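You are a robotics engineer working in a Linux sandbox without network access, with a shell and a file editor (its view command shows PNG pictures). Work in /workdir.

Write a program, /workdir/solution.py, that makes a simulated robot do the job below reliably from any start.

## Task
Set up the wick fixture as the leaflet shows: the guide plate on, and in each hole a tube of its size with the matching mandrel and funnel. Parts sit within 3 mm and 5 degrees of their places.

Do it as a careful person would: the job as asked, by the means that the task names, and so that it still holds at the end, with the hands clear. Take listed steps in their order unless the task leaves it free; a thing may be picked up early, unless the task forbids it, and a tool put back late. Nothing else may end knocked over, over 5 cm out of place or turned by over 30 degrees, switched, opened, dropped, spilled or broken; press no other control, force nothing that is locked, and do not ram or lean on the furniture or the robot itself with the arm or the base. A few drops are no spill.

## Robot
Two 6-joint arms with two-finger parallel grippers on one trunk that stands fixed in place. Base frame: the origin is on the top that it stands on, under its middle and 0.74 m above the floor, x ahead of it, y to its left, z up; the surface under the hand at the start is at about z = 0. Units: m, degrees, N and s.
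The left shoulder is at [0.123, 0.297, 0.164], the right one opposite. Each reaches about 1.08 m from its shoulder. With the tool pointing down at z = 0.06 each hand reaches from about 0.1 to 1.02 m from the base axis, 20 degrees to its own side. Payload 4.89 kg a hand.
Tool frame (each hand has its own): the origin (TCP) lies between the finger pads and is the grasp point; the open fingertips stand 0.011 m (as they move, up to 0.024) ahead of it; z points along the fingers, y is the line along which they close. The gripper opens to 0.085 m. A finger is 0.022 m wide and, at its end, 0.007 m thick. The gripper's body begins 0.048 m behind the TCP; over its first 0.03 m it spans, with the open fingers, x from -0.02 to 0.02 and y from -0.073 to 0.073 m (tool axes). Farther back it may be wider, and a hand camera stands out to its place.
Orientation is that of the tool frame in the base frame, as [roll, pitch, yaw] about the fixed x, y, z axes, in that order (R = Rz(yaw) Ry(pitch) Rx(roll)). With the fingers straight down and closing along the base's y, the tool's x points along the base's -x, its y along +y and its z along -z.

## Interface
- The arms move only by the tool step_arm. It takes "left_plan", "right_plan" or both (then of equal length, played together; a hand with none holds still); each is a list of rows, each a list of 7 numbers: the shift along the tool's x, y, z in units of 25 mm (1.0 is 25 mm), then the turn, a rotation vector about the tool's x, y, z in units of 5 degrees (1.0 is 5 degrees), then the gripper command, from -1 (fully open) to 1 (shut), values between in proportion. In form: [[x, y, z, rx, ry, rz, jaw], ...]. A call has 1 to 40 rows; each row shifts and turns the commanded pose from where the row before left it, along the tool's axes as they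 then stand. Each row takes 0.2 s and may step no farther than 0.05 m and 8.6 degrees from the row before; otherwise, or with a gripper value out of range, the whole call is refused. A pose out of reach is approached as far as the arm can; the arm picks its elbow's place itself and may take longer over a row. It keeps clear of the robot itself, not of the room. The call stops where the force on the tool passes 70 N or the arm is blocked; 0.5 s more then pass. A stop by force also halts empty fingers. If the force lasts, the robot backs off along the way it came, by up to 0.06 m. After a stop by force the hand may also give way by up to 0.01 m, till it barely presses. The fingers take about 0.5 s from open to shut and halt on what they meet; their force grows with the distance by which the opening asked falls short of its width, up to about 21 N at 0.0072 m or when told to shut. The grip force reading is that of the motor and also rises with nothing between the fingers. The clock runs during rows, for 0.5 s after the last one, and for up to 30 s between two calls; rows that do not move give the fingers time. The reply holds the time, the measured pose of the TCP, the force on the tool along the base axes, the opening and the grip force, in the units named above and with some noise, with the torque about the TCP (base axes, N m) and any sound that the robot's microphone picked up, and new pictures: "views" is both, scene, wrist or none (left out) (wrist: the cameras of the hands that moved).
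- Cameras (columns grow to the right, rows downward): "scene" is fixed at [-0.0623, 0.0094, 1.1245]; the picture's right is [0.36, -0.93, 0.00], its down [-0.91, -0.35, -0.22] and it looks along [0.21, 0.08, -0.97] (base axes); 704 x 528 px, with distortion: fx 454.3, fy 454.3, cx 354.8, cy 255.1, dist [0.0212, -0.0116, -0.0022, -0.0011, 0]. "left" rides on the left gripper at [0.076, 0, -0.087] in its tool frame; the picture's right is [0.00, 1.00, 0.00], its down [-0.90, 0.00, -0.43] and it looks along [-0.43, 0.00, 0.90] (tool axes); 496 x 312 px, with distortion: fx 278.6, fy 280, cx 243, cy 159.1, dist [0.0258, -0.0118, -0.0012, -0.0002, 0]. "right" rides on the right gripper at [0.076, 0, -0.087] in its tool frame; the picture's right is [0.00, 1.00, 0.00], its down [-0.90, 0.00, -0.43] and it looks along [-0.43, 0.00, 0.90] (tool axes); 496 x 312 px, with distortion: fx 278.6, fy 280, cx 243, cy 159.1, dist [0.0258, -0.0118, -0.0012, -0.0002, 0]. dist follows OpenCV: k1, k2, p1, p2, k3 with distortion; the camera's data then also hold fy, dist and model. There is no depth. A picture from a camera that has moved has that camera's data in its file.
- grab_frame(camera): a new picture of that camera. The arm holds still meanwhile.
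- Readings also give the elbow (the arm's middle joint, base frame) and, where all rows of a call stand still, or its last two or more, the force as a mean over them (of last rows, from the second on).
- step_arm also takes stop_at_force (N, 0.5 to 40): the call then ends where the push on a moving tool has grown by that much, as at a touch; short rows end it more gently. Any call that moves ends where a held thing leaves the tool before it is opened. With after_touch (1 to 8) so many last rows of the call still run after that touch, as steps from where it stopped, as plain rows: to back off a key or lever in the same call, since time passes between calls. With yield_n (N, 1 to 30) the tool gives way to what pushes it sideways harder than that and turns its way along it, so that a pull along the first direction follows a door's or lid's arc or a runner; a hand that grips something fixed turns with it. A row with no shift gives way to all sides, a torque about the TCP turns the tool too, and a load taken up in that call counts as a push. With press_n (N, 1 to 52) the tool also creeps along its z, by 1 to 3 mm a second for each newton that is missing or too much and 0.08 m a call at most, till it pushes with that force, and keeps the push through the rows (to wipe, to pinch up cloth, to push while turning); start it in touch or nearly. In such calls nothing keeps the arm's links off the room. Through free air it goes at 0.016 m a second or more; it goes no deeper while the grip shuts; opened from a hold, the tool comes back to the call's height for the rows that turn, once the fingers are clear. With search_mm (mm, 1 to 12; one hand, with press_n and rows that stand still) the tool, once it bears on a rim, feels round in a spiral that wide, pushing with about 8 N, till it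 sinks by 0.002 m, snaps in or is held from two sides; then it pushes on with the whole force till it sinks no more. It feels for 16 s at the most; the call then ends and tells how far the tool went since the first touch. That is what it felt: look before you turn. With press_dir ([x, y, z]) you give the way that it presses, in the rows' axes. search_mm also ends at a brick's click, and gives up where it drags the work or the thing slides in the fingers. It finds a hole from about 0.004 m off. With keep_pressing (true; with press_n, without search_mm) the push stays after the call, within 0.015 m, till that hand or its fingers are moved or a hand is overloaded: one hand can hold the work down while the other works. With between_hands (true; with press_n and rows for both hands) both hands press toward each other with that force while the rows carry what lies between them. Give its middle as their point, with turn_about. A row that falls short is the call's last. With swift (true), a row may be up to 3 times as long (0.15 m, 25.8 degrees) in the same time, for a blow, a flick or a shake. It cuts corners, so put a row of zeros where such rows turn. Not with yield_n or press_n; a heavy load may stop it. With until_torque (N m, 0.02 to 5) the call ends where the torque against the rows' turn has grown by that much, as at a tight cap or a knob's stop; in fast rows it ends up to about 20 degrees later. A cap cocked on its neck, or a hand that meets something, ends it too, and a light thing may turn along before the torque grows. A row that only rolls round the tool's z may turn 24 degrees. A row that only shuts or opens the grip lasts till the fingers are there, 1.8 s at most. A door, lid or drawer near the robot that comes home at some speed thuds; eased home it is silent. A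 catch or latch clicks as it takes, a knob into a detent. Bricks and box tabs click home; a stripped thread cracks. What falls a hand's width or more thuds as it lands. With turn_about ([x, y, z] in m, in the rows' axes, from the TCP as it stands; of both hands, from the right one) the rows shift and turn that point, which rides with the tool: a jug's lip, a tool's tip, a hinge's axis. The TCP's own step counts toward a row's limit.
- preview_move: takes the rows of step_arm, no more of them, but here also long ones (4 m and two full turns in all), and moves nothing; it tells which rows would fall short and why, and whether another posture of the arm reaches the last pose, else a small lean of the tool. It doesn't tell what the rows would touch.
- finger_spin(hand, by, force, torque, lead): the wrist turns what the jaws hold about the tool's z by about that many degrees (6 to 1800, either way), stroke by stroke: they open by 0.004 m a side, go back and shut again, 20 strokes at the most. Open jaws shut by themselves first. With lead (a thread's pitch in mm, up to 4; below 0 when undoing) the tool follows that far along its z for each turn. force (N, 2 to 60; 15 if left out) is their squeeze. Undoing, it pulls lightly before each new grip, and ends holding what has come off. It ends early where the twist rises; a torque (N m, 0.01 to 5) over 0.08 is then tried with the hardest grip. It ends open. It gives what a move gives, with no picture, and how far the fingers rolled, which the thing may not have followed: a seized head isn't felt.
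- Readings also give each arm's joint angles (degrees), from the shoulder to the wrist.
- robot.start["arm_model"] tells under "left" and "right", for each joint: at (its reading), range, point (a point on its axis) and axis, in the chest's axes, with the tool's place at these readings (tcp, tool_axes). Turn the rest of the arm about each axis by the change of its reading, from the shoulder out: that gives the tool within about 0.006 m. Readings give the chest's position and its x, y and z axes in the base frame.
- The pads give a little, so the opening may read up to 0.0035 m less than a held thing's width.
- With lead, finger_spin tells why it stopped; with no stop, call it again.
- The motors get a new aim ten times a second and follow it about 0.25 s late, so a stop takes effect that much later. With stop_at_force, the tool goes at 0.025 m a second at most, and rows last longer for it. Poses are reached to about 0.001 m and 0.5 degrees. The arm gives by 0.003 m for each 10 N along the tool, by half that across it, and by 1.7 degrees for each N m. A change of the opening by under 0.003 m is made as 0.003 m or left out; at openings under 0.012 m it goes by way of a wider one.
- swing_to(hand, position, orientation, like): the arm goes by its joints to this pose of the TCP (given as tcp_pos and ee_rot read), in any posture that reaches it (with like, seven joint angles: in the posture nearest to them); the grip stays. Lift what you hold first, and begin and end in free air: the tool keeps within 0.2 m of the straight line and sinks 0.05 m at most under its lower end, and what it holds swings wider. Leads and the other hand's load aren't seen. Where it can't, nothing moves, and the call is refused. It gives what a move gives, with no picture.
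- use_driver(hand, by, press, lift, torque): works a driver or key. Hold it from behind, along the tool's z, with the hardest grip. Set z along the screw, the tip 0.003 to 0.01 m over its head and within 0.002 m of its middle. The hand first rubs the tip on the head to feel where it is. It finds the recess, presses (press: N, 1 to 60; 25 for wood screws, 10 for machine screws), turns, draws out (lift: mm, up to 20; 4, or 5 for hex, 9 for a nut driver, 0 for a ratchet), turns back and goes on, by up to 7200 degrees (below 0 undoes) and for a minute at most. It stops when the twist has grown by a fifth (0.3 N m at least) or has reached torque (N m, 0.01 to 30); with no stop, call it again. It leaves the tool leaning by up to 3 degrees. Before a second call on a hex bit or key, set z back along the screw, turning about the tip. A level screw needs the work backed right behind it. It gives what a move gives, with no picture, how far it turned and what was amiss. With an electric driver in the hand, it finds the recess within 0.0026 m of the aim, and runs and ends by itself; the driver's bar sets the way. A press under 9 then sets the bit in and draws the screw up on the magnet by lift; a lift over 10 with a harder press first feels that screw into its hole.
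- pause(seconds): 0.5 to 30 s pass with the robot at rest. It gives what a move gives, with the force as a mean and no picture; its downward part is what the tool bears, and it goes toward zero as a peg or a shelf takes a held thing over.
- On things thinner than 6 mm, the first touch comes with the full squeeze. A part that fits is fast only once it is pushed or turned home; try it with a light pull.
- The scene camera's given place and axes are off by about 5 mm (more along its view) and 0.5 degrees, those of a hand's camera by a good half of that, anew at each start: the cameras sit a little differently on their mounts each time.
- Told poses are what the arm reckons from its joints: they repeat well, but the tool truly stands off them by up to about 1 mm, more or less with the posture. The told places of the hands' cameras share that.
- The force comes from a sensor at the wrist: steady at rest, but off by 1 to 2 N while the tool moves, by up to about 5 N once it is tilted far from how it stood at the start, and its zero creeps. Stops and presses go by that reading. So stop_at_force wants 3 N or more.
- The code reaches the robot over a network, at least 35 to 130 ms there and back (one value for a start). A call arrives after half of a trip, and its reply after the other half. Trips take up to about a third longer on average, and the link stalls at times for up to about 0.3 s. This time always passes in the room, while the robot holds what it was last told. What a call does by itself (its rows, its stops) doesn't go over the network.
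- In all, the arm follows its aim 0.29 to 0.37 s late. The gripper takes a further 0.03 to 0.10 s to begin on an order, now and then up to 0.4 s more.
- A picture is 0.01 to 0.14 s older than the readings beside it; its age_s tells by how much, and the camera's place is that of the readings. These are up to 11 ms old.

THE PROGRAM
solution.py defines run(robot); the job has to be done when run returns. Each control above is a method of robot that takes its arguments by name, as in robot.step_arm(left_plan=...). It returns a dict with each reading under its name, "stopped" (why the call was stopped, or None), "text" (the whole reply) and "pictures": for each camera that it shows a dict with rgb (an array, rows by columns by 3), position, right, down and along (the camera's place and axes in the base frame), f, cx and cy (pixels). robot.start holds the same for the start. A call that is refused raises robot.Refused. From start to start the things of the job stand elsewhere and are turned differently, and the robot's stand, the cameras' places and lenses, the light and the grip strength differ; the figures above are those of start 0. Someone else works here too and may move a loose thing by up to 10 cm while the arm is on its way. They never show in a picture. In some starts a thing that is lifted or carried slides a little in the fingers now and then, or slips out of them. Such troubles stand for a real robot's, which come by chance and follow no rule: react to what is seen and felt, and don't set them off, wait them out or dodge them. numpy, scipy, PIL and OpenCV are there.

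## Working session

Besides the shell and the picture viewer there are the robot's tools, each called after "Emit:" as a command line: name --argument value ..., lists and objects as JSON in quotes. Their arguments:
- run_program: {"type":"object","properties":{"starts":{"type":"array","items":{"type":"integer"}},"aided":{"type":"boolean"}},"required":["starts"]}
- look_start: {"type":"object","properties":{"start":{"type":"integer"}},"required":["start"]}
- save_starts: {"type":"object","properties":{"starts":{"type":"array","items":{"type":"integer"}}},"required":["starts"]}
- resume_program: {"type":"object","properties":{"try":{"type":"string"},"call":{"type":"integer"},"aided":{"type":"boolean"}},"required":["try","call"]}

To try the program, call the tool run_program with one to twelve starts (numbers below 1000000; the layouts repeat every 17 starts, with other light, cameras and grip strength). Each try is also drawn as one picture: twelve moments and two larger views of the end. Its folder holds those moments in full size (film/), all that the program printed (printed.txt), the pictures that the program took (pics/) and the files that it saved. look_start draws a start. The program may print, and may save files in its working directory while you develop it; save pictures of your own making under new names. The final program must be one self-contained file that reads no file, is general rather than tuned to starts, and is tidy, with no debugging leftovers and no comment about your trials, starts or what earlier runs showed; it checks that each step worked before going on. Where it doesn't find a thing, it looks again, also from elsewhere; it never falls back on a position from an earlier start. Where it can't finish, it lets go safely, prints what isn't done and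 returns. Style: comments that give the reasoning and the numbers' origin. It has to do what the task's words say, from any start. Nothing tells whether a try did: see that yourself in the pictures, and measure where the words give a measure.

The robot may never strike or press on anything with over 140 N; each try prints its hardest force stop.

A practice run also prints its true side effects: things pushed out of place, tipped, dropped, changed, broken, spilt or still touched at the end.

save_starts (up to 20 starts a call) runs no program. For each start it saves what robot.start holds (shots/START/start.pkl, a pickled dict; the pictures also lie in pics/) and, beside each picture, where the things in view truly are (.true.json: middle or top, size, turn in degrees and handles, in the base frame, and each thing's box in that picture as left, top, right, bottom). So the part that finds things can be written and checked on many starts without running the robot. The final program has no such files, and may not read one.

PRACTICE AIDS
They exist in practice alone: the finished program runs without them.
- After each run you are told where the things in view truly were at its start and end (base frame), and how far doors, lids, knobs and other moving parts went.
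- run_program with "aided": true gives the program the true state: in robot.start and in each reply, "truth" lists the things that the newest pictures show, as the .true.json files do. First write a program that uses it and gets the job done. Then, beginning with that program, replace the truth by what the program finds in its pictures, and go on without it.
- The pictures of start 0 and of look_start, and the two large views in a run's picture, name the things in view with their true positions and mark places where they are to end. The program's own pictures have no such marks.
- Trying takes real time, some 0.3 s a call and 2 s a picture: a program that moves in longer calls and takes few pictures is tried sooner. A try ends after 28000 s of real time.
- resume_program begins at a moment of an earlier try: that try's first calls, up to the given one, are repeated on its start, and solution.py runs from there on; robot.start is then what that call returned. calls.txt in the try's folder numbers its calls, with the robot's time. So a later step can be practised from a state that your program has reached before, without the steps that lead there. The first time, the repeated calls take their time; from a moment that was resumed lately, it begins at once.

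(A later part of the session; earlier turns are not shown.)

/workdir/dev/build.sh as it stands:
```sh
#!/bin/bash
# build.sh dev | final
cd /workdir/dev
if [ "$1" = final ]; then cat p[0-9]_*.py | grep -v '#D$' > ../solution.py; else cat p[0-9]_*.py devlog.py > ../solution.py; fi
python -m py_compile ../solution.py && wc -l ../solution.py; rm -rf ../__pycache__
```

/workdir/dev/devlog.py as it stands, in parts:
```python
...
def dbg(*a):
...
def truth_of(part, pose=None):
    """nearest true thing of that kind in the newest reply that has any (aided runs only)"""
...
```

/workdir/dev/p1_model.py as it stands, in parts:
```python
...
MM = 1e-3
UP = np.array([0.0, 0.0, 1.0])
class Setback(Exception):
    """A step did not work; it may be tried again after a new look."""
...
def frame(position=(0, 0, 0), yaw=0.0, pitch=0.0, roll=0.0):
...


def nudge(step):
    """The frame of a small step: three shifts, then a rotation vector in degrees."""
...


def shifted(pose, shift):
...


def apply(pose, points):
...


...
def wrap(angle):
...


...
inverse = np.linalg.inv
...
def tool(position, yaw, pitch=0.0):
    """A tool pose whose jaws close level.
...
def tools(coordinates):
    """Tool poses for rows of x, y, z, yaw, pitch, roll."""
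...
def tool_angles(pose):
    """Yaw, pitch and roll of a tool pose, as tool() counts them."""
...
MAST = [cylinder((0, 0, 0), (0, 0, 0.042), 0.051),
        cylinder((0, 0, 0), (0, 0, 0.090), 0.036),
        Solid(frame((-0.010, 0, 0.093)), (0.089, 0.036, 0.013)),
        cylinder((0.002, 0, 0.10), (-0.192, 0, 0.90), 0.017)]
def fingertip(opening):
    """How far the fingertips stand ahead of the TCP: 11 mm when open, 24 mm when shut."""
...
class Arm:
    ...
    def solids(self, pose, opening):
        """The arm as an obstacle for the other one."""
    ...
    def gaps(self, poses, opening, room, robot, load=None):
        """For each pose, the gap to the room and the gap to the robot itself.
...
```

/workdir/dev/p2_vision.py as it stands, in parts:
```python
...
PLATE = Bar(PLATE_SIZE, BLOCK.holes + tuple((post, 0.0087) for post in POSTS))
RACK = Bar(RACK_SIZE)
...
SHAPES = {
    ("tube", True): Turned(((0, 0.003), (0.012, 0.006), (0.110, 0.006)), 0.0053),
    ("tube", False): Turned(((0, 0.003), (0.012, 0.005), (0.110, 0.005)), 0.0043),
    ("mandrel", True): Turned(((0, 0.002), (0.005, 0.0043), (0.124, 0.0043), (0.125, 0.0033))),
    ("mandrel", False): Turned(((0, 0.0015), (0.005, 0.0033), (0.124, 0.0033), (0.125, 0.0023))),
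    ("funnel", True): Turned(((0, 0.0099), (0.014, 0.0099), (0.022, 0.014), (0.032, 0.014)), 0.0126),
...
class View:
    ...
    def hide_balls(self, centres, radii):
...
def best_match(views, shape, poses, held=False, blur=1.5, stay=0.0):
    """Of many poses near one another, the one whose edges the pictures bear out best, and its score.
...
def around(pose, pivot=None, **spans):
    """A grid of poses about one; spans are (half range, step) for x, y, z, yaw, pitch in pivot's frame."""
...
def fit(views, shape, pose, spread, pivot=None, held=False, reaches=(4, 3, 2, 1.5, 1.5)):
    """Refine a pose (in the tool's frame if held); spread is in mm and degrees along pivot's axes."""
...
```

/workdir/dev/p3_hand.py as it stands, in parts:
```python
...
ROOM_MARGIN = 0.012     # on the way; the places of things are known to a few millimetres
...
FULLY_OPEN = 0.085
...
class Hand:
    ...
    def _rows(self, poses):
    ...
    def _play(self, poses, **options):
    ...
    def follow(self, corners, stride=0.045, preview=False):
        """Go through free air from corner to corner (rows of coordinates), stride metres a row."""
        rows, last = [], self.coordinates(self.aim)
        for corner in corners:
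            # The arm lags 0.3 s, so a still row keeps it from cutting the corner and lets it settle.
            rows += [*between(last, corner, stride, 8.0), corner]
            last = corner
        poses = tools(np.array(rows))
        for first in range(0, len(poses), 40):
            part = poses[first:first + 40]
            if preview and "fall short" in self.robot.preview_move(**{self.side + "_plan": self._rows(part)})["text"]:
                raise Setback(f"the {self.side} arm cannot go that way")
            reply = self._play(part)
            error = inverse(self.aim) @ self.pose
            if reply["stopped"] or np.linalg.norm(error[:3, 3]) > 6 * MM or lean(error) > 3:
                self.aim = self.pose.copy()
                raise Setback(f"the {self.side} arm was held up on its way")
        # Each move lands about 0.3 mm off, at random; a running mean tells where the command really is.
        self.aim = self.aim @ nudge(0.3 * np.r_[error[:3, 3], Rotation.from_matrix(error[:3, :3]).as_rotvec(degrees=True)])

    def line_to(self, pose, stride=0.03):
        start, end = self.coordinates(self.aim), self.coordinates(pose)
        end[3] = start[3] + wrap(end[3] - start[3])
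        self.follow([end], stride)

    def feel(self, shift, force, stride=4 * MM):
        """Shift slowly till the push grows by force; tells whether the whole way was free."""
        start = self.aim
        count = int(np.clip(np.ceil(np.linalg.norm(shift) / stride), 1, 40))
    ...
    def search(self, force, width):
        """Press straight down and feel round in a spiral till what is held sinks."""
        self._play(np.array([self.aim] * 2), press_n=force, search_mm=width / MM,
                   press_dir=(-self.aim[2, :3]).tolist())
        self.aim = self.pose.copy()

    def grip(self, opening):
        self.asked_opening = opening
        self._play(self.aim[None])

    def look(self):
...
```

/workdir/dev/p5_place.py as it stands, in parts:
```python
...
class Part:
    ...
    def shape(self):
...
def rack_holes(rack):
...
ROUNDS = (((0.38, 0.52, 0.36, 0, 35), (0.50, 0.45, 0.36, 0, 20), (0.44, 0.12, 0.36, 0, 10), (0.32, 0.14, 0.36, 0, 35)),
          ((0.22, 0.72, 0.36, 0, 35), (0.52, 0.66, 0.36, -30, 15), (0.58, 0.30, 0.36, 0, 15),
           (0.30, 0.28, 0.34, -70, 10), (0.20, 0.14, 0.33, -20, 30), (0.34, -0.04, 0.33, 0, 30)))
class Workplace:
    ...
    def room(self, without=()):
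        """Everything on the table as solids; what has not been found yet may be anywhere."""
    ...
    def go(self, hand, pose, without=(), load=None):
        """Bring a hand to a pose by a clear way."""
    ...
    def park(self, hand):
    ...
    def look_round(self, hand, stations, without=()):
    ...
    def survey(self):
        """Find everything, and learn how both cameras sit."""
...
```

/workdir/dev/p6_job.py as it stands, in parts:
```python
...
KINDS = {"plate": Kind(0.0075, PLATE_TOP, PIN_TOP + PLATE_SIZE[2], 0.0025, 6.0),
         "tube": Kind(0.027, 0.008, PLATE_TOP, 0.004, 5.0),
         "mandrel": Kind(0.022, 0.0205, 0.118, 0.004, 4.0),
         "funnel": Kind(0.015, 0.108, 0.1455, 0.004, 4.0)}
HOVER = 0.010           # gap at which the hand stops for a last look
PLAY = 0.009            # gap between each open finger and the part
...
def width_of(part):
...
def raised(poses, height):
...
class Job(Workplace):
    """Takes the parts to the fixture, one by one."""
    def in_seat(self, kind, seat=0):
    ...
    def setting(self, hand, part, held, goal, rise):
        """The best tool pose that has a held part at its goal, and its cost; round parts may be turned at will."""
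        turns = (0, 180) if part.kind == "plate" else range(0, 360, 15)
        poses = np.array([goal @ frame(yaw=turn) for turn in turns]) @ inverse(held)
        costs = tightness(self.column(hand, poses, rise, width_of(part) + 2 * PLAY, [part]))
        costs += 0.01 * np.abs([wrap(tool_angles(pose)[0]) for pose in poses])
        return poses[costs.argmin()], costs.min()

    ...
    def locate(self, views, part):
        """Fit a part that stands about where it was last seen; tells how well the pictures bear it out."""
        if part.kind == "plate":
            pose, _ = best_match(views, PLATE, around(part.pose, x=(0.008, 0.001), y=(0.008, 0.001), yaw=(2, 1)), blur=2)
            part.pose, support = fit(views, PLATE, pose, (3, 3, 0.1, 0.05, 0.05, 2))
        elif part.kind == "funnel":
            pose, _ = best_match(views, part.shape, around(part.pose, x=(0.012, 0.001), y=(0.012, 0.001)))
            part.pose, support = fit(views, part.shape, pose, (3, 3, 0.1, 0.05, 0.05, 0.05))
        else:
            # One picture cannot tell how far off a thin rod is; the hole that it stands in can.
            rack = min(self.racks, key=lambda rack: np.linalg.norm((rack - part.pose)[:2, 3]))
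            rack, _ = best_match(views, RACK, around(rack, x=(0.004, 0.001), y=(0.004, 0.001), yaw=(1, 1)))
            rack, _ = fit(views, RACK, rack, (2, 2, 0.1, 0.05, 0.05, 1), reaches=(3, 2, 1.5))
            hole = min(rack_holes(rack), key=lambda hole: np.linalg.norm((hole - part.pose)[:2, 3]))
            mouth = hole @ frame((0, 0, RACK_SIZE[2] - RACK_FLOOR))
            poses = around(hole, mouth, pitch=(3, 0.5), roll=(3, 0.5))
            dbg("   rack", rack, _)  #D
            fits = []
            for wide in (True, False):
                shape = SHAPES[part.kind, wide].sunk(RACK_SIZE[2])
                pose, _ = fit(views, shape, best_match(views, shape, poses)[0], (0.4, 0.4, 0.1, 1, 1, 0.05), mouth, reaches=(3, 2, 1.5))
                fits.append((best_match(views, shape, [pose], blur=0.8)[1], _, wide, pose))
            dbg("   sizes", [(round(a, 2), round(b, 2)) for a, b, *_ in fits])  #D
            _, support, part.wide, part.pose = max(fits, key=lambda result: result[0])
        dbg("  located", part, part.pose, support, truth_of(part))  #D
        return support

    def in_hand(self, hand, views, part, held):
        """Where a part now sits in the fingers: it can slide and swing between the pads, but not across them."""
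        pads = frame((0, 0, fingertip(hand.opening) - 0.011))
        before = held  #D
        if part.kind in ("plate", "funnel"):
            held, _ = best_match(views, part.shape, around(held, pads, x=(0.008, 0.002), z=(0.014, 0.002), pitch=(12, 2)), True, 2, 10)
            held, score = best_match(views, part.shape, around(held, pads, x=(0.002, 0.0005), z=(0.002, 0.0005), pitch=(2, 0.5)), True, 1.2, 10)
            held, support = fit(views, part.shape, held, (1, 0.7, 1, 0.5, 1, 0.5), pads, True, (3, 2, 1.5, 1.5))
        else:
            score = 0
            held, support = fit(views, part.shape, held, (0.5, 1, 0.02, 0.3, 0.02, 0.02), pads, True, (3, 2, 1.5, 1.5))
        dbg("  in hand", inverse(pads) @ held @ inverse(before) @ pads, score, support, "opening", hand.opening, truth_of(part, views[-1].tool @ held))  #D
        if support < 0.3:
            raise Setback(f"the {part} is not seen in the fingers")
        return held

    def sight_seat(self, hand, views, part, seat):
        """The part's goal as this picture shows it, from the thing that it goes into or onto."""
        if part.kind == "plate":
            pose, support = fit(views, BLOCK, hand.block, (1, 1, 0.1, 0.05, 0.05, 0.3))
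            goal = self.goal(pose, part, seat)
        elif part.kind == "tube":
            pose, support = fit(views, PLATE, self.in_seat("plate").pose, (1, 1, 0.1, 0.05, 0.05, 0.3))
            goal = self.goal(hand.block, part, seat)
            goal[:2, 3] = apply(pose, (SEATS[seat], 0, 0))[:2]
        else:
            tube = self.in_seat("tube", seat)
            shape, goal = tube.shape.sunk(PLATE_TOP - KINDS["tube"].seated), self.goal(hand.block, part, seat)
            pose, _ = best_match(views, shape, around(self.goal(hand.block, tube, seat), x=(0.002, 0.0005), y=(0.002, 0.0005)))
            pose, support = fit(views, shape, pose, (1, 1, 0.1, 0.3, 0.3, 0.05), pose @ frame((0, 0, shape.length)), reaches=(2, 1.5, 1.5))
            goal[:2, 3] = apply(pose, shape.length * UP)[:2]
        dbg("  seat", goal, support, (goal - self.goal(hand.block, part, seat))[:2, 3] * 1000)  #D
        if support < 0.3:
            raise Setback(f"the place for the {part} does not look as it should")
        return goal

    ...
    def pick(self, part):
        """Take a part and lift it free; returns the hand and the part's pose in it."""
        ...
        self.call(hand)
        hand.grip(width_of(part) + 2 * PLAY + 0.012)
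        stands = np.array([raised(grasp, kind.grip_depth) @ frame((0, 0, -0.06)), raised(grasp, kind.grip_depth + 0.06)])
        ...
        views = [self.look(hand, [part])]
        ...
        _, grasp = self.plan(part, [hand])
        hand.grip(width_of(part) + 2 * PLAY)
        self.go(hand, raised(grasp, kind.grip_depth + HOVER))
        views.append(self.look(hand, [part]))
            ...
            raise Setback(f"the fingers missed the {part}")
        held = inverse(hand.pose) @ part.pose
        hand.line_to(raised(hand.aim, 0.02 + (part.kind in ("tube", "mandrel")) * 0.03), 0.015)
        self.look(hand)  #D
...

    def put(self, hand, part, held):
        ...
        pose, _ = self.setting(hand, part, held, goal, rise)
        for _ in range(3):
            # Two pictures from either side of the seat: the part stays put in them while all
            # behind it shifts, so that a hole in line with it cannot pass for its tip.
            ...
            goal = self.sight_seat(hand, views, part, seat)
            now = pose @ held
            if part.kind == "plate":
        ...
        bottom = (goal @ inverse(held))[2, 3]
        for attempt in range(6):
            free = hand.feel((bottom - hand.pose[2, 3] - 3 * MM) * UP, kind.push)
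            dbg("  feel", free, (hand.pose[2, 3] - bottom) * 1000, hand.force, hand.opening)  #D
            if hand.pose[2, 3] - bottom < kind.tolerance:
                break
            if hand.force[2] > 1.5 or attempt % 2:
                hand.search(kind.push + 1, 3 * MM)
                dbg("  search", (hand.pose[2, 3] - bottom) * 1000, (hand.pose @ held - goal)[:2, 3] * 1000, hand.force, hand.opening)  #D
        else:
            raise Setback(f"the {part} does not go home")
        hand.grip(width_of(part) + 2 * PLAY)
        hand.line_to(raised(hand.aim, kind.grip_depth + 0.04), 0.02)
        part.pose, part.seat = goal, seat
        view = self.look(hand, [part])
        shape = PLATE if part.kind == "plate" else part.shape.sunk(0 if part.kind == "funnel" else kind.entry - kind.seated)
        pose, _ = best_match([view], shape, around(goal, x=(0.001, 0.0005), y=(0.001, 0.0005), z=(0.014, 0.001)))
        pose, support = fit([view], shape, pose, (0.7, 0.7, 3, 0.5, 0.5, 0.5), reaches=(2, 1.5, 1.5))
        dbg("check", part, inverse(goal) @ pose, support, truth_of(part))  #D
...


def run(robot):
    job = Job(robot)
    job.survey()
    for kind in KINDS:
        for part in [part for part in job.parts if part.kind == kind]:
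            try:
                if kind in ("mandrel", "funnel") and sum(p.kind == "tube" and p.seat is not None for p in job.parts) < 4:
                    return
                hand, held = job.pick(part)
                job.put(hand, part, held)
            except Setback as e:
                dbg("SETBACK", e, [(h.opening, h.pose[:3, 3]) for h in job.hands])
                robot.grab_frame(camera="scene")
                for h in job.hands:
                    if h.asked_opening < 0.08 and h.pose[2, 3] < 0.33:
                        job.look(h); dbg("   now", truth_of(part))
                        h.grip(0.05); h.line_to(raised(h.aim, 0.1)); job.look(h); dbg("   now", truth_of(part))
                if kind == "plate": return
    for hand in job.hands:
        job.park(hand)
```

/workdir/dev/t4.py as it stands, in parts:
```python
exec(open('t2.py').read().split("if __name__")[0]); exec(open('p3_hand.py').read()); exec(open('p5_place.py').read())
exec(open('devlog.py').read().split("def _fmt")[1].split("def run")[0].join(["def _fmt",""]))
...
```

```bash
cd /workdir/dev; python - <<'E'
import re
p=open('p3_hand.py').read()
old=p[p.index("        poses = tools(np.array(rows))\n"):p.index("    def line_to(")]
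new='''        poses = tools(np.array(rows))
        for first in range(0, len(poses), 40):
            part = poses[first:first + 40]
            if preview and "fall short" in self.robot.preview_move(**{self.side + "_plan": self._rows(part)})["text"]:
                raise Setback(f"the {self.side} arm cannot go that way")
            self._arrive(part)
        if np.linalg.norm((poses[-1] - self.pose)[:3, 3]) > 1.5 * MM:
            self._arrive(poses[[-1, -1]])

    def _arrive(self, poses):
        reply = self._play(poses)
        error = inverse(self.aim) @ self.pose
        off, turn = np.linalg.norm(error[:3, 3]), Rotation.from_matrix(error[:3, :3]).as_rotvec(degrees=True)
        if reply["stopped"] or off > 15 * MM or np.linalg.norm(turn) > 3:
            self.aim = self.pose.copy()
            raise Setback(f"the {self.side} arm was held up on its way")
        # Each move lands about 0.3 mm and 0.3 degrees off, at random, so a running mean tells where
        # the command really is.  A larger miss is real: rows count in axes that are known no better.
        self.aim = self.aim @ nudge(np.r_[error[:3, 3] * (1.0 if off > 1.5 * MM else 0.3), 0.3 * turn])

'''
p=p.replace(old,new)
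old=p[p.index("        self._play(np.array([self.aim] * 2), press_n"):p.index("    def grip(")]
new='''        reply = self._play(np.array([self.aim] * 2), press_n=force, search_mm=width / MM,
                           press_dir=(-self.aim[2, :3]).tolist())
        self.aim = self.pose.copy() if reply["stopped"] else shifted(self.aim, (self.pose - self.aim)[:3, 3])

'''
p=p.replace(old,new)
open('p3_hand.py','w').write(p)

p=open('p6_job.py').read()
old=p[p.index("            # One picture cannot tell how far off a thin rod is"):p.index('        dbg("  located"')]
new='''            # One picture cannot tell how far off a thin rod is; the hole that it stands in can.
            rack = min(self.racks, key=lambda rack: np.linalg.norm((rack - part.pose)[:2, 3]))
            rack, _ = best_match(views, RACK, around(rack, x=(0.004, 0.001), y=(0.004, 0.001), yaw=(1, 1)))
            rack, support = fit(views, RACK, rack, (2, 2, 0.1, 0.05, 0.05, 1), reaches=(3, 2, 1.5))
            part.pose = min(rack_holes(rack), key=lambda hole: np.linalg.norm((hole - part.pose)[:2, 3]))
'''
p=p.replace(old,new)
old=p[p.index("    def in_hand("):p.index("    def sight_seat(")]
new='''    def watch(self, hand, part, pose, drop):
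        """Bring the other hand's camera to where it sees a held part from the side."""
        other = self.other(hand)
        target = apply(pose, (0, 0, -0.005 if part.kind == "plate" else min(part.shape.length / 2, 0.03)))
        poses, costs = [], []
        for yaw, pitch, distance in itertools.product(range(-180, 180, 10), (-40, -30, -20), (0.21, 0.25, 0.30)):
            turned = tool((0, 0, 0), yaw, pitch)
            eye = apply(turned @ other.mount.told, (0, 0, distance))
            poses.append(shifted(turned, target - eye))
            sight = apply(frame(yaw=yaw), (1, 0, 0))
            # Best is a look along the jaws' line, and not along the row of seats.
            costs.append(10 * (1 - abs(sight @ hand.aim[:3, 1])) + 30 * max(abs(sight @ self.block[:3, 0]) - 0.88, 0)
                         + 20 * distance + 0.05 * pitch)
        poses, costs = np.array(poses), np.array(costs)
        robot = MAST + [solid for depth in (0, drop) for solid in hand.arm.solids(raised(hand.aim, -depth), 0.05)]
        room_gap, robot_gap = other.arm.gaps(poses, other.opening, self.room(), robot)
        costs[(room_gap < 1.5 * ROOM_MARGIN) | (robot_gap < 1.5 * ROOM_MARGIN)] = np.inf
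        dbg("  watch", costs.min(), np.isfinite(costs).sum(), poses[costs.argmin()][:3, 3], tool_angles(poses[costs.argmin()]), tool_angles(hand.aim))  #D
        if np.isfinite(costs.min()):
            self.go(other, poses[costs.argmin()])
            return other
        return None

    def in_hand(self, hand, views, part, held):
        """Where a part now sits in the fingers: it can slide and swing between the pads, but not across them."""
        pads = hand.pose @ frame((0, 0, fingertip(hand.opening) - 0.011))
        pose = before = hand.pose @ held
        pose, _ = best_match(views, part.shape, around(pose, pads, x=(0.008, 0.002), z=(0.012, 0.003), pitch=(14, 1)), False, 2, 10)
        pose, score = best_match(views, part.shape, around(pose, pads, x=(0.002, 0.0005), z=(0.003, 0.001), pitch=(1.5, 0.5)), False, 1.2, 10)
        pose, support = fit(views, part.shape, pose, (1, 0.7, 1, 0.5, 1, 0.5), pads, False, (3, 2, 1.5, 1.5))
        dbg("  in hand", inverse(pads) @ pose @ inverse(before) @ pads, score, support, "opening", hand.opening, truth_of(part, pose))  #D
        if support < 0.3:
            raise Setback(f"the {part} is not seen in the fingers")
        return inverse(hand.pose) @ pose

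'''
p=p.replace(old,new)
old=p[p.index("        held = inverse(hand.pose) @ part.pose\n        hand.line_to"):p.index("        hand.line_to(raised(hand.aim, 0.02 +")]
new='''        if part.kind in ("tube", "mandrel"):
            part.wide = bool(hand.opening > SHAPES[part.kind, True].radius + SHAPES[part.kind, False].radius + 0.2 * MM)
        held = inverse(hand.pose) @ part.pose
        held[1, 3] -= apply(held, (0, 0, 0) if part.kind == "plate" else part.shape.length * UP)[1]
        self.look(hand)  #D
        dbg("  closed", truth_of(part, hand.pose @ held))  #D
'''
p=p.replace(old,new)
p=p.replace('''        costs += 0.01 * np.abs([wrap(tool_angles(pose)[0]) for pose in poses])
        return poses[costs.argmin()]''','''        costs += 0.03 * np.abs([wrap(tool_angles(pose)[0]) for pose in poses])
        return poses[costs.argmin()]''')
old=p[p.index("        for _ in range(3):\n            # Two pictures"):p.index("            now = pose @ held")]
new='''        watcher = None
        for _ in range(3):
            self.go(hand, raised(pose, rise + HOVER), [part], part.balls(held))
            part.pose = hand.pose @ held
            self.look(hand)  #D
            dbg('  arrived', truth_of(part, hand.pose @ held), hand.opening)  #D
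            if hand.opening < width_of(part) - 0.004:
                raise Setback(f"the {part} slipped out")
            watcher = watcher or (part.kind != "plate" and self.watch(hand, part, part.pose, rise + HOVER))
            views = [self.look(eye, [part, self.in_seat("tube", seat)]) for eye in (watcher, hand) if eye]
            dbg('  prior', truth_of(part, hand.pose @ held))  #D
            held = self.in_hand(hand, views, part, held)
            for view in views:
                balls = part.balls(hand.pose @ held)
                view.hide_balls(balls[:, :3], balls[:, 3])
            goal = self.sight_seat(hand, views, part, seat)
'''
p=p.replace(old,new)
old=p[p.index("        for attempt in range(6):"):p.index("        hand.grip(width_of(part) + 2 * PLAY)\n        hand.line_to(raised(hand.aim, kind.grip_depth + 0.04)")]
new='''        for attempt in range(6):
            free = hand.feel((bottom - hand.pose[2, 3] - 3 * MM) * UP, kind.push)
            dbg("  feel", free, (hand.pose[2, 3] - bottom) * 1000, hand.force, hand.opening)  #D
            if hand.opening < width_of(part) - 0.004:
                raise Setback(f"the {part} slipped out")
            if hand.pose[2, 3] - bottom < kind.tolerance:
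                break
            hand.search(kind.push + 1, 3 * MM)
            dbg("  search", (hand.pose[2, 3] - bottom) * 1000, (hand.pose @ held - goal)[:2, 3] * 1000, hand.force, hand.opening)  #D
        else:
            raise Setback(f"the {part} does not go home")
'''
p=p.replace(old,new)
p=p.replace("        view = self.look(hand, [part])\n        shape = PLATE","        views = [self.look(eye, [part]) for eye in (watcher, hand) if eye]\n        shape = PLATE").replace("best_match([view], shape","best_match(views, shape").replace("fit([view], shape","fit(views, shape")
old=p[p.index("def run(robot):"):]
new='''def run(robot):
    job = Job(robot)
    job.survey()
    for kind in KINDS:
        for part in [part for part in job.parts if part.kind == kind]:
            try:
                hand, held = job.pick(part)
                job.put(hand, part, held)
            except Setback as e:
                dbg("SETBACK", e, [(h.opening, h.pose[:3, 3]) for h in job.hands])
                robot.grab_frame(camera="scene")
                dbg("   now", truth_of(part))
                for h in job.hands:
                    if h.asked_opening < 0.08 and h.pose[2, 3] < 0.33:
                        job.look(h)
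                        if h.opening > 0.004 and h.asked_opening == 0: return
                        h.grip(0.05); h.line_to(raised(h.aim, 0.36 - h.aim[2, 3]))
                for h in job.hands:
                    h.grip(FULLY_OPEN); job.look_round(h, ROUNDS[0])
                return
    for hand in job.hands:
        job.park(hand)
'''
p=p.replace(old,new)
open('p6_job.py','w').write(p)
E
sed -i 's/        self.go(other, poses\[costs.argmin()\])/        other.grip(FULLY_OPEN)\n            self.go(other, poses[costs.argmin()])/; s/room_gap, robot_gap = other.arm.gaps(poses, other.opening, self.room(), robot)/room_gap, robot_gap = other.arm.gaps(poses, FULLY_OPEN, self.room(), robot)/' p6_job.py; grep -n -B2 -A3 "other.grip" p6_job.py; ./build.sh dev
```

```text
144-        dbg("  watch", costs.min(), np.isfinite(costs).sum(), poses[costs.argmin()][:3, 3], tool_angles(poses[costs.argmin()]), tool_angles(hand.aim))  #D
145-        if np.isfinite(costs.min()):
146:            other.grip(FULLY_OPEN)
147-            self.go(other, poses[costs.argmin()])
148-            return other
149-        return None
1420 ../solution.py
```

Emit:
run_program --starts '[35,36,37,38,39,40,41,42,43,44,45,46]' --aided true

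```text
start 35: the program ran to its end; ended at 613 s after 457 calls; force stops 0; side effects: wick funnel1 is still touched; picture: runs/014_start35/film.png
truly, at the start (base frame, m): guide plate middle [0.173, 0.247, 0.005], turned 133.0 degrees; wide copper tube middle [0.4, 0.272, 0.06], turned -90.0 degrees; thick mandrel middle [0.4, -0.243, 0.068], turned -90.0 degrees; wide funnel middle [0.256, 0.042, 0.016], turned 47.0 degrees; narrow copper tube middle [0.4, 0.317, 0.06], turned -90.0 degrees; thin mandrel middle [0.4, -0.334, 0.068], turned -90.0 degrees; narrow copper tube middle [0.4, 0.182, 0.06], turned -90.0 degrees; thin mandrel middle [0.401, -0.379, 0.068], turned -90.0 degrees; narrow funnel middle [0.321, -0.408, 0.016], turned 20.0 degrees; wide copper tube middle [0.4, 0.227, 0.06], turned -90.0 degrees; thick mandrel middle [0.4, -0.288, 0.068], turned -90.0 degrees; wide funnel middle [0.579, -0.28, 0.016], turned -96.0 degrees; wick leaflet middle [0.573, 0.029, 0.133], turned -86.0 degrees
truly, at the end (base frame, m): guide plate middle [0.34, -0.03, 0.067], turned -90.0 degrees; wide copper tube middle [0.34, 0.037, 0.063], turned -45.0 degrees; thick mandrel middle [0.341, 0.038, 0.083], turned -86.0 degrees; wide funnel middle [0.34, 0.038, 0.124], turned 91.0 degrees; narrow copper tube middle [0.34, -0.007, 0.063], turned -45.0 degrees; thin mandrel middle [0.341, -0.007, 0.083], turned -120.0 degrees; narrow funnel middle [0.34, -0.007, 0.182], turned -90.0 degrees; narrow copper tube middle [0.34, -0.052, 0.063], turned -45.0 degrees; thin mandrel middle [0.34, -0.051, 0.083], turned -120.0 degrees; narrow funnel middle [0.34, -0.052, 0.124], turned 80.0 degrees; wide copper tube middle [0.34, -0.097, 0.063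], turned 0.0 degrees; thick mandrel middle [0.34, -0.097, 0.083], turned -120.0 degrees; wide funnel middle [0.34, -0.097, 0.124], turned -142.0 degrees; wick leaflet middle [0.573, 0.029, 0.133], turned -86.0 degrees
calls 458 pics 133 sim 612.5 cpu 37

start 36: the program ran to its end; ended at 91 s after 88 calls; force stops 0; side effects: wick guide is still touched; picture: runs/014_start36/film.png
truly, at the start (base frame, m): guide plate middle [0.084, 0.185, 0.005], turned 77.0 degrees; wide copper tube middle [0.3, 0.322, 0.06], turned -90.0 degrees; thick mandrel middle [0.3, -0.193, 0.068], turned -90.0 degrees; narrow copper tube middle [0.3, 0.367, 0.06], turned -90.0 degrees; thin mandrel middle [0.3, -0.284, 0.068], turned -90.0 degrees; narrow funnel middle [0.07, -0.048, 0.016], turned 49.0 degrees; narrow copper tube middle [0.3, 0.232, 0.06], turned -90.0 degrees; thin mandrel middle [0.301, -0.328, 0.068], turned -90.0 degrees; narrow funnel middle [0.441, -0.255, 0.016], turned 2.0 degrees; wide copper tube middle [0.3, 0.277, 0.06], turned -90.0 degrees; thick mandrel middle [0.3, -0.238, 0.068], turned -90.0 degrees; wide funnel middle [0.362, 0.09, 0.016], turned -138.0 degrees; wick leaflet middle [0.494, 0.02, 0.133], turned -90.0 degrees; starter kit leaflet middle [0.801, -0.5, 0.133], turned 90.0 degrees
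truly, at the end (base frame, m): guide plate middle [0.24, 0.02, 0.111], turned 90.0 degrees; wide copper tube middle [0.3, 0.322, 0.06], turned -90.0 degrees; thick mandrel middle [0.3, -0.193, 0.068], turned -90.0 degrees; wide funnel middle [0.196, -0.355, 0.016], turned 39.0 degrees; narrow copper tube middle [0.3, 0.367, 0.06], turned -90.0 degrees; thin mandrel middle [0.3, -0.284, 0.068], turned -90.0 degrees; narrow funnel middle [0.07, -0.048, 0.016], turned 49.0 degrees; narrow copper tube middle [0.3, 0.232, 0.06], turned -90.0 degrees; thin mandrel middle [0.301, -0.328, 0.068], turned -90.0 degrees; narrow funnel middle [0.441, -0.255, 0.016], turned 2.0 degrees; wide copper tube middle [0.3, 0.277, 0.06], turned -90.0 degrees; thick mandrel middle [0.3, -0.238, 0.068], turned -90.0 degrees; wide funnel middle [0.362, 0.09, 0.016], turned -138.0 degrees; wick leaflet middle [0.494, 0.02, 0.133], turned -90.0 degrees
calls 89 pics 28 sim 90.4 cpu 9

start 37: the program ran to its end; ended at 97 s after 88 calls; force stops 0; side effects: wick guide is still touched; picture: runs/014_start37/film.png
truly, at the start (base frame, m): guide plate middle [0.053, 0.216, 0.005], turned 62.0 degrees; wide copper tube middle [0.35, 0.222, 0.06], turned -90.0 degrees; thick mandrel middle [0.35, -0.293, 0.068], turned -90.0 degrees; wide funnel middle [0.382, -0.162, 0.016], turned -44.0 degrees; narrow copper tube middle [0.35, 0.267, 0.06], turned -90.0 degrees; thin mandrel middle [0.35, -0.384, 0.068], turned -90.0 degrees; narrow funnel middle [0.097, -0.295, 0.016], turned -16.0 degrees; narrow copper tube middle [0.35, 0.132, 0.06], turned -90.0 degrees; thin mandrel middle [0.351, -0.428, 0.068], turned -90.0 degrees; narrow funnel middle [0.04,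 -0.181, 0.016], turned -19.0 degrees; wide copper tube middle [0.35, 0.177, 0.06], turned -90.0 degrees; thick mandrel middle [0.35, -0.338, 0.068], turned -90.0 degrees; wide funnel middle [0.159, -0.06, 0.016], turned 175.0 degrees; wick leaflet middle [0.533, 0.01, 0.133], turned -90.0 degrees
truly, at the end (base frame, m): guide plate middle [0.29, -0.079, 0.11], turned -90.0 degrees; wide copper tube middle [0.35, 0.222, 0.06], turned -90.0 degrees; thick mandrel middle [0.35, -0.293, 0.068], turned -90.0 degrees; wide funnel middle [0.382, -0.162, 0.016], turned -44.0 degrees; narrow copper tube middle [0.35, 0.267, 0.06], turned -90.0 degrees; thin mandrel middle [0.35, -0.384, 0.068], turned -90.0 degrees; narrow funnel middle [0.097, -0.295, 0.016], turned -16.0 degrees; narrow copper tube middle [0.35, 0.132, 0.06], turned -90.0 degrees; thin mandrel middle [0.351, -0.428, 0.068], turned -90.0 degrees; narrow funnel middle [0.04, -0.181, 0.016], turned -19.0 degrees; wide copper tube middle [0.35, 0.177, 0.06], turned -90.0 degrees; thick mandrel middle [0.35, -0.338, 0.068], turned -90.0 degrees; wide funnel middle [0.159, -0.06, 0.016], turned 175.0 degrees; wick leaflet middle [0.533, 0.01, 0.133], turned -90.0 degrees
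calls 89 pics 28 sim 96.4 cpu 9

start 38: the program ran to its end; ended at 95 s after 88 calls; force stops 0; side effects: wick guide is still touched; picture: runs/014_start38/film.png
truly, at the start (base frame, m): guide plate middle [0.209, 0.321, 0.005], turned -83.0 degrees; wide copper tube middle [0.35, 0.372, 0.06], turned -90.0 degrees; thick mandrel middle [0.35, -0.143, 0.068], turned -90.0 degrees; wide funnel middle [0.264, -0.258, 0.016], turned -156.0 degrees; narrow copper tube middle [0.35, 0.417, 0.06], turned -90.0 degrees; thin mandrel middle [0.35, -0.234, 0.068], turned -90.0 degrees; narrow funnel middle [0.103, 0.117, 0.016], turned 60.0 degrees; narrow copper tube middle [0.35, 0.282, 0.06], turned -90.0 degrees; thin mandrel middle [0.351, -0.278, 0.068], turned -90.0 degrees; narrow funnel middle [0.31, -0.362, 0.016], turned 70.0 degrees; wide copper tube middle [0.35, 0.327, 0.06], turned -90.0 degrees; thick mandrel middle [0.35, -0.188, 0.068], turned -90.0 degrees; wide funnel middle [0.215, 0.013, 0.016], turned 120.0 degrees; wick leaflet middle [0.518, 0.079, 0.133], turned -95.0 degrees
truly, at the end (base frame, m): guide plate middle [0.29, 0.069, 0.111], turned -90.0 degrees; wide copper tube middle [0.35, 0.372, 0.06], turned -90.0 degrees; thick mandrel middle [0.35, -0.143, 0.068], turned -90.0 degrees; narrow copper tube middle [0.35, 0.417, 0.06], turned -90.0 degrees; thin mandrel middle [0.35, -0.234, 0.068], turned -90.0 degrees; narrow funnel middle [0.103, 0.117, 0.016], turned 60.0 degrees; narrow copper tube middle [0.35, 0.282, 0.06], turned -90.0 degrees; thin mandrel middle [0.351, -0.278, 0.068], turned -90.0 degrees; narrow funnel middle [0.31, -0.362, 0.016], turned 70.0 degrees; wide copper tube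 middle [0.35, 0.327, 0.06], turned -90.0 degrees; thick mandrel middle [0.35, -0.188, 0.068], turned -90.0 degrees; wide funnel middle [0.215, 0.013, 0.016], turned 120.0 degrees; wick leaflet middle [0.518, 0.079, 0.133], turned -95.0 degrees
calls 89 pics 28 sim 94.3 cpu 10

start 39: the program ran to its end; ended at 91 s after 88 calls; force stops 0; side effects: wick guide is still touched; picture: runs/014_start39/film.png
truly, at the start (base frame, m): guide plate middle [0.49, 0.275, 0.005], turned 67.0 degrees; wide copper tube middle [0.4, 0.223, 0.06], turned -90.0 degrees; thick mandrel middle [0.4, -0.292, 0.068], turned -90.0 degrees; wide funnel middle [0.515, -0.441, 0.016], turned 10.0 degrees; narrow copper tube middle [0.4, 0.267, 0.06], turned -90.0 degrees; thin mandrel middle [0.4, -0.384, 0.068], turned -90.0 degrees; narrow copper tube middle [0.4, 0.132, 0.06], turned -90.0 degrees; thin mandrel middle [0.401, -0.428, 0.068], turned -90.0 degrees; narrow funnel middle [0.303, -0.309, 0.016], turned 162.0 degrees; wide copper tube middle [0.4, 0.178, 0.06], turned -90.0 degrees; thick mandrel middle [0.4, -0.337, 0.068], turned -90.0 degrees; wide funnel middle [0.41, 0.014, 0.016], turned 40.0 degrees; wick leaflet middle [0.576, -0.099, 0.133], turned -86.0 degrees
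truly, at the end (base frame, m): guide plate middle [0.339, -0.082, 0.111], turned -90.0 degrees; wide copper tube middle [0.4, 0.223, 0.06], turned -90.0 degrees; thick mandrel middle [0.4, -0.292, 0.068], turned -90.0 degrees; wide funnel middle [0.515, -0.441, 0.016], turned 10.0 degrees; narrow copper tube middle [0.4, 0.267, 0.06], turned -90.0 degrees; thin mandrel middle [0.4, -0.384, 0.068], turned -90.0 degrees; narrow copper tube middle [0.4, 0.132, 0.06], turned -90.0 degrees; thin mandrel middle [0.401, -0.428, 0.068], turned -90.0 degrees; narrow funnel middle [0.303, -0.309, 0.016], turned 162.0 degrees; wide copper tube middle [0.4, 0.178, 0.06], turned -90.0 degrees; thick mandrel middle [0.4, -0.337, 0.068], turned -90.0 degrees; wide funnel middle [0.41, 0.014, 0.016], turned 40.0 degrees; wick leaflet middle [0.576, -0.099, 0.133], turned -86.0 degrees
calls 89 pics 28 sim 90.8 cpu 9

start 40: the program ran to its end; ended at 89 s after 88 calls; force stops 0; side effects: wick guide is still touched; picture: runs/014_start40/film.png
truly, at the start (base frame, m): guide plate middle [0.188, 0.098, 0.005], turned -97.0 degrees; wide copper tube middle [0.35, 0.273, 0.06], turned -90.0 degrees; thick mandrel middle [0.35, -0.242, 0.068], turned -90.0 degrees; wide funnel middle [0.127, -0.104, 0.016], turned -38.0 degrees; narrow copper tube middle [0.35, 0.317, 0.06], turned -90.0 degrees; thin mandrel middle [0.35, -0.334, 0.068], turned -90.0 degrees; narrow funnel middle [0.196, -0.096, 0.016], turned -33.0 degrees; narrow copper tube middle [0.35, 0.182, 0.06], turned -90.0 degrees; thin mandrel middle [0.351, -0.378, 0.068], turned -90.0 degrees; narrow funnel middle [0.249, -0.223, 0.016], turned -24.0 degrees; wide copper tube middle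 [0.35, 0.228, 0.06], turned -90.0 degrees; thick mandrel middle [0.35, -0.287, 0.068], turned -90.0 degrees; wide funnel middle [0.106, 0.009, 0.016], turned -107.0 degrees; wick leaflet middle [0.503, -0.071, 0.133], turned -96.0 degrees; starter kit leaflet middle [0.851, -0.55, 0.133], turned 90.0 degrees
truly, at the end (base frame, m): guide plate middle [0.29, -0.03, 0.112], turned 90.0 degrees; wide copper tube middle [0.35, 0.273, 0.06], turned -90.0 degrees; thick mandrel middle [0.35, -0.242, 0.068], turned -90.0 degrees; wide funnel middle [0.127, -0.104, 0.016], turned -38.0 degrees; narrow copper tube middle [0.35, 0.317, 0.06], turned -90.0 degrees; thin mandrel middle [0.35, -0.334, 0.068], turned -90.0 degrees; narrow funnel middle [0.196, -0.096, 0.016], turned -33.0 degrees; narrow copper tube middle [0.35, 0.182, 0.06], turned -90.0 degrees; thin mandrel middle [0.351, -0.378, 0.068], turned -90.0 degrees; narrow funnel middle [0.249, -0.223, 0.016], turned -24.0 degrees; wide copper tube middle [0.35, 0.228, 0.06], turned -90.0 degrees; thick mandrel middle [0.35, -0.287, 0.068], turned -90.0 degrees; wide funnel middle [0.106, 0.009, 0.016], turned -107.0 degrees; wick leaflet middle [0.503, -0.071, 0.133], turned -96.0 degrees
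calls 89 pics 28 sim 88.8 cpu 10

start 41: the program ran to its end; ended at 295 s after 217 calls; force stops 0; side effects: wick tube1 is still touched; picture: runs/014_start41/film.png
truly, at the start (base frame, m): guide plate middle [0.142, 0.224, 0.005], turned 165.0 degrees; wide copper tube middle [0.4, 0.323, 0.06], turned -90.0 degrees; thick mandrel middle [0.4, -0.192, 0.068], turned -90.0 degrees; wide funnel middle [0.319, -0.234, 0.016], turned -177.0 degrees; narrow copper tube middle [0.4, 0.367, 0.06], turned -90.0 degrees; thin mandrel middle [0.4, -0.284, 0.068], turned -90.0 degrees; narrow funnel middle [0.401, -0.009, 0.016], turned 65.0 degrees; narrow copper tube middle [0.4, 0.232, 0.06], turned -90.0 degrees; thin mandrel middle [0.401, -0.328, 0.068], turned -90.0 degrees; wide copper tube middle [0.4, 0.278, 0.06], turned -90.0 degrees; thick mandrel middle [0.4, -0.237, 0.068], turned -90.0 degrees; wide funnel middle [0.108, -0.04, 0.016], turned -141.0 degrees; wick leaflet middle [0.55, 0.129, 0.133], turned -87.0 degrees; starter kit leaflet middle [0.901, -0.5, 0.133], turned 90.0 degrees
truly, at the end (base frame, m): guide plate middle [0.34, 0.02, 0.067], turned 90.0 degrees; wide copper tube middle [0.34, 0.087, 0.063], turned -135.0 degrees; thick mandrel middle [0.4, -0.192, 0.068], turned -90.0 degrees; wide funnel middle [0.319, -0.234, 0.016], turned -177.0 degrees; narrow copper tube middle [0.34, 0.043, 0.147], turned -135.0 degrees; thin mandrel middle [0.4, -0.284, 0.068], turned -90.0 degrees; narrow funnel middle [0.401, -0.009, 0.016], turned 65.0 degrees; narrow copper tube middle [0.34, -0.002, 0.063], turned -45.0 degrees; thin mandrel middle [0.401, -0.328, 0.068], turned -90.0 degrees; narrow funnel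 middle [0.416, -0.443, 0.016], turned 32.0 degrees; wide copper tube middle [0.34, -0.047, 0.063], turned 1.0 degrees; thick mandrel middle [0.4, -0.237, 0.068], turned -90.0 degrees; wide funnel middle [0.108, -0.04, 0.016], turned -141.0 degrees; wick leaflet middle [0.55, 0.129, 0.133], turned -87.0 degrees
calls 218 pics 61 sim 295.0 cpu 17

start 42: the program ran to its end; ended at 97 s after 89 calls; force stops 0; side effects: wick guide is still touched; picture: runs/014_start42/film.png
truly, at the start (base frame, m): guide plate middle [0.141, 0.161, 0.005], turned 91.0 degrees; wide copper tube middle [0.4, 0.272, 0.06], turned -90.0 degrees; thick mandrel middle [0.4, -0.243, 0.068], turned -90.0 degrees; wide funnel middle [0.414, -0.11, 0.016], turned -82.0 degrees; narrow copper tube middle [0.4, 0.317, 0.06], turned -90.0 degrees; thin mandrel middle [0.4, -0.334, 0.068], turned -90.0 degrees; narrow funnel middle [0.285, 0.163, 0.016], turned 98.0 degrees; narrow copper tube middle [0.4, 0.182, 0.06], turned -90.0 degrees; thin mandrel middle [0.401, -0.379, 0.068], turned -90.0 degrees; narrow funnel middle [0.243, -0.067, 0.016], turned -57.0 degrees; wide copper tube middle [0.4, 0.227, 0.06], turned -90.0 degrees; thick mandrel middle [0.4, -0.288, 0.068], turned -90.0 degrees; wide funnel middle [0.417, 0.029, 0.016], turned 84.0 degrees; wick leaflet middle [0.574, -0.082, 0.133], turned -96.0 degrees
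truly, at the end (base frame, m): guide plate middle [0.339, -0.03, 0.112], turned 90.0 degrees; wide copper tube middle [0.4, 0.272, 0.06], turned -90.0 degrees; thick mandrel middle [0.4, -0.243, 0.068], turned -90.0 degrees; wide funnel middle [0.414, -0.11, 0.016], turned -82.0 degrees; thin mandrel middle [0.4, -0.334, 0.068], turned -90.0 degrees; narrow funnel middle [0.285, 0.163, 0.016], turned 98.0 degrees; narrow copper tube middle [0.4, 0.182, 0.06], turned -90.0 degrees; thin mandrel middle [0.401, -0.379, 0.068], turned -90.0 degrees; narrow funnel middle [0.243, -0.067, 0.016], turned -57.0 degrees; wide copper tube middle [0.4, 0.227, 0.06], turned -90.0 degrees; thick mandrel middle [0.4, -0.288, 0.068], turned -90.0 degrees; wide funnel middle [0.417, 0.029, 0.016], turned 84.0 degrees; wick leaflet middle [0.574, -0.082, 0.133], turned -96.0 degrees
calls 90 pics 28 sim 96.1 cpu 9

start 43: the program ran to its end; ended at 85 s after 87 calls; force stops 0; side effects: wick guide is still touched; picture: runs/014_start43/film.png
truly, at the start (base frame, m): guide plate middle [0.05, 0.255, 0.005], turned -40.0 degrees; wide copper tube middle [0.25, 0.322, 0.06], turned -90.0 degrees; thick mandrel middle [0.25, -0.193, 0.068], turned -90.0 degrees; wide funnel middle [0.069, -0.139, 0.016], turned 156.0 degrees; narrow copper tube middle [0.25, 0.367, 0.06], turned -90.0 degrees; thin mandrel middle [0.25, -0.284, 0.068], turned -90.0 degrees; narrow funnel middle [0.105, -0.039, 0.016], turned -125.0 degrees; narrow copper tube middle [0.25, 0.232, 0.06], turned -90.0 degrees; thin mandrel middle [0.251, -0.328, 0.068], turned -90.0 degrees; narrow funnel middle [0.323, -0.234, 0.016], turned -92.0 degrees; wide copper tube middle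 [0.25, 0.277, 0.06], turned -90.0 degrees; thick mandrel middle [0.25, -0.238, 0.068], turned -90.0 degrees; wide funnel middle [0.132, -0.151, 0.016], turned 161.0 degrees; wick leaflet middle [0.407, 0.117, 0.133], turned -91.0 degrees; starter kit leaflet middle [0.751, -0.5, 0.133], turned 90.0 degrees
truly, at the end (base frame, m): guide plate middle [0.189, 0.019, 0.11], turned -90.0 degrees; wide funnel middle [0.069, -0.139, 0.016], turned 156.0 degrees; narrow funnel middle [0.105, -0.039, 0.016], turned -125.0 degrees; narrow copper tube middle [0.25, 0.232, 0.06], turned -90.0 degrees; thin mandrel middle [0.251, -0.328, 0.068], turned -90.0 degrees; narrow funnel middle [0.323, -0.234, 0.016], turned -92.0 degrees; wide funnel middle [0.132, -0.151, 0.016], turned 161.0 degrees; wick leaflet middle [0.407, 0.117, 0.133], turned -91.0 degrees
calls 88 pics 28 sim 84.6 cpu 10

start 44: the program ran to its end; ended at 69 s after 64 calls; force stops 1, the hardest at 77 N; side effects: none; picture: runs/014_start44/film.png
truly, at the start (base frame, m): guide plate middle [0.333, 0.568, 0.005], turned -177.0 degrees; wide copper tube middle [0.4, 0.423, 0.06], turned -90.0 degrees; thick mandrel middle [0.4, -0.092, 0.068], turned -90.0 degrees; wide funnel middle [0.085, -0.038, 0.016], turned -29.0 degrees; narrow copper tube middle [0.4, 0.467, 0.06], turned -90.0 degrees; thin mandrel middle [0.4, -0.184, 0.068], turned -90.0 degrees; narrow funnel middle [0.418, 0.037, 0.016], turned 112.0 degrees; narrow copper tube middle [0.4, 0.332, 0.06], turned -90.0 degrees; thin mandrel middle [0.401, -0.228, 0.068], turned -90.0 degrees; narrow funnel middle [0.556, -0.138, 0.016], turned 37.0 degrees; wide copper tube middle [0.4, 0.378, 0.06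], turned -90.0 degrees; thick mandrel middle [0.4, -0.137, 0.068], turned -90.0 degrees; wide funnel middle [0.221, 0.187, 0.016], turned 86.0 degrees; wick leaflet middle [0.579, 0.107, 0.133], turned -90.0 degrees
truly, at the end (base frame, m): guide plate middle [0.333, 0.568, 0.005], turned -177.0 degrees; wide copper tube middle [0.4, 0.423, 0.06], turned -90.0 degrees; thick mandrel middle [0.4, -0.092, 0.068], turned -90.0 degrees; wide funnel middle [0.085, -0.038, 0.016], turned -29.0 degrees; narrow copper tube middle [0.4, 0.467, 0.06], turned -90.0 degrees; thin mandrel middle [0.4, -0.184, 0.068], turned -90.0 degrees; narrow funnel middle [0.418, 0.037, 0.016], turned 112.0 degrees; narrow copper tube middle [0.4, 0.332, 0.06], turned -90.0 degrees; thin mandrel middle [0.401, -0.228, 0.068], turned -90.0 degrees; narrow funnel middle [0.556, -0.138, 0.016], turned 37.0 degrees; wide copper tube middle [0.4, 0.378, 0.06], turned -90.0 degrees; thick mandrel middle [0.4, -0.137, 0.068], turned -90.0 degrees; wide funnel middle [0.221, 0.187, 0.016], turned 86.0 degrees
CRASH <run_path>.Setback: the right arm was held up on its way
calls 65 pics 17 sim 69.3 cpu 4

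start 45: the program ran to its end; ended at 196 s after 165 calls; force stops 0; side effects: none; picture: runs/014_start45/film.png
truly, at the start (base frame, m): guide plate middle [0.111, 0.217, 0.005], turned 155.0 degrees; wide copper tube middle [0.35, 0.372, 0.06], turned -90.0 degrees; thick mandrel middle [0.35, -0.143, 0.068], turned -90.0 degrees; wide funnel middle [0.059, -0.067, 0.016], turned -110.0 degrees; narrow copper tube middle [0.35, 0.417, 0.06], turned -90.0 degrees; thin mandrel middle [0.35, -0.234, 0.068], turned -90.0 degrees; narrow funnel middle [0.238, -0.296, 0.016], turned 120.0 degrees; narrow copper tube middle [0.35, 0.282, 0.06], turned -90.0 degrees; thin mandrel middle [0.351, -0.278, 0.068], turned -90.0 degrees; narrow funnel middle [0.316, -0.371, 0.016], turned 6.0 degrees; wide copper tube middle [0.35, 0.327, 0.06], turned -90.0 degrees; thick mandrel middle [0.35, -0.188, 0.068], turned -90.0 degrees; wide funnel middle [0.358, -0.062, 0.016], turned -165.0 degrees; wick leaflet middle [0.528, 0.071, 0.133], turned -92.0 degrees; starter kit leaflet middle [0.851, -0.45, 0.133], turned 90.0 degrees
truly, at the end (base frame, m): guide plate middle [0.291, 0.07, 0.067], turned 90.0 degrees; wide copper tube middle [0.35, 0.372, 0.06], turned -90.0 degrees; thick mandrel middle [0.35, -0.143, 0.068], turned -90.0 degrees; wide funnel middle [0.059, -0.067, 0.016], turned -110.0 degrees; narrow copper tube middle [0.35, 0.417, 0.06], turned -90.0 degrees; thin mandrel middle [0.35, -0.234, 0.068], turned -90.0 degrees; narrow funnel middle [0.238, -0.296, 0.016], turned 120.0 degrees; narrow copper tube middle [0.29, 0.047, 0.063], turned -120.0 degrees; thin mandrel middle [0.351, -0.278, 0.068], turned -90.0 degrees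; narrow funnel middle [0.316, -0.371, 0.016], turned 6.0 degrees; wide copper tube middle [0.29, 0.003, 0.063], turned -180.0 degrees; thick mandrel middle [0.35, -0.188, 0.068], turned -90.0 degrees; wide funnel middle [0.358, -0.062, 0.016], turned -165.0 degrees; wick leaflet middle [0.528, 0.071, 0.133], turned -92.0 degrees
CRASH <run_path>.Setback: the right arm cannot go that way
calls 166 pics 47 sim 195.7 cpu 14

start 46: the program ran to its end; ended at 96 s after 89 calls; force stops 0; side effects: wick guide is still touched; picture: runs/014_start46/film.png
truly, at the start (base frame, m): guide plate middle [0.13, 0.183, 0.005], turned -124.0 degrees; wide copper tube middle [0.35, 0.222, 0.06], turned -90.0 degrees; thick mandrel middle [0.35, -0.293, 0.068], turned -90.0 degrees; wide funnel middle [0.167, -0.167, 0.016], turned 126.0 degrees; narrow copper tube middle [0.35, 0.267, 0.06], turned -90.0 degrees; thin mandrel middle [0.35, -0.384, 0.068], turned -90.0 degrees; narrow funnel middle [0.234, -0.12, 0.016], turned 82.0 degrees; narrow copper tube middle [0.35, 0.132, 0.06], turned -90.0 degrees; thin mandrel middle [0.351, -0.428, 0.068], turned -90.0 degrees; narrow funnel middle [0.371, -0.207, 0.016], turned 164.0 degrees; wide copper tube middle [0.35, 0.177, 0.06], turned -90.0 degrees; thick mandrel middle [0.35, -0.338, 0.068], turned -90.0 degrees; wide funnel middle [0.158, -0.038, 0.016], turned -138.0 degrees; wick leaflet middle [0.544, -0.08, 0.133], turned -90.0 degrees
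truly, at the end (base frame, m): guide plate middle [0.291, -0.082, 0.111], turned -90.0 degrees; wide copper tube middle [0.35, 0.222, 0.06], turned -90.0 degrees; thick mandrel middle [0.35, -0.293, 0.068], turned -90.0 degrees; wide funnel middle [0.167, -0.167, 0.016], turned 126.0 degrees; narrow copper tube middle [0.35, 0.267, 0.06], turned -90.0 degrees; thin mandrel middle [0.35, -0.384, 0.068], turned -90.0 degrees; narrow funnel middle [0.234, -0.12, 0.016], turned 82.0 degrees; narrow copper tube middle [0.35, 0.132, 0.06], turned -90.0 degrees; thin mandrel middle [0.351, -0.428, 0.068], turned -90.0 degrees; wide copper tube middle [0.35, 0.177, 0.06], turned -90.0 degrees; thick mandrel middle [0.35, -0.338, 0.068], turned -90.0 degrees; wide funnel middle [0.158, -0.038, 0.016], turned -138.0 degrees; wick leaflet middle [0.544, -0.08, 0.133], turned -90.0 degrees
calls 90 pics 28 sim 95.3 cpu 9
```

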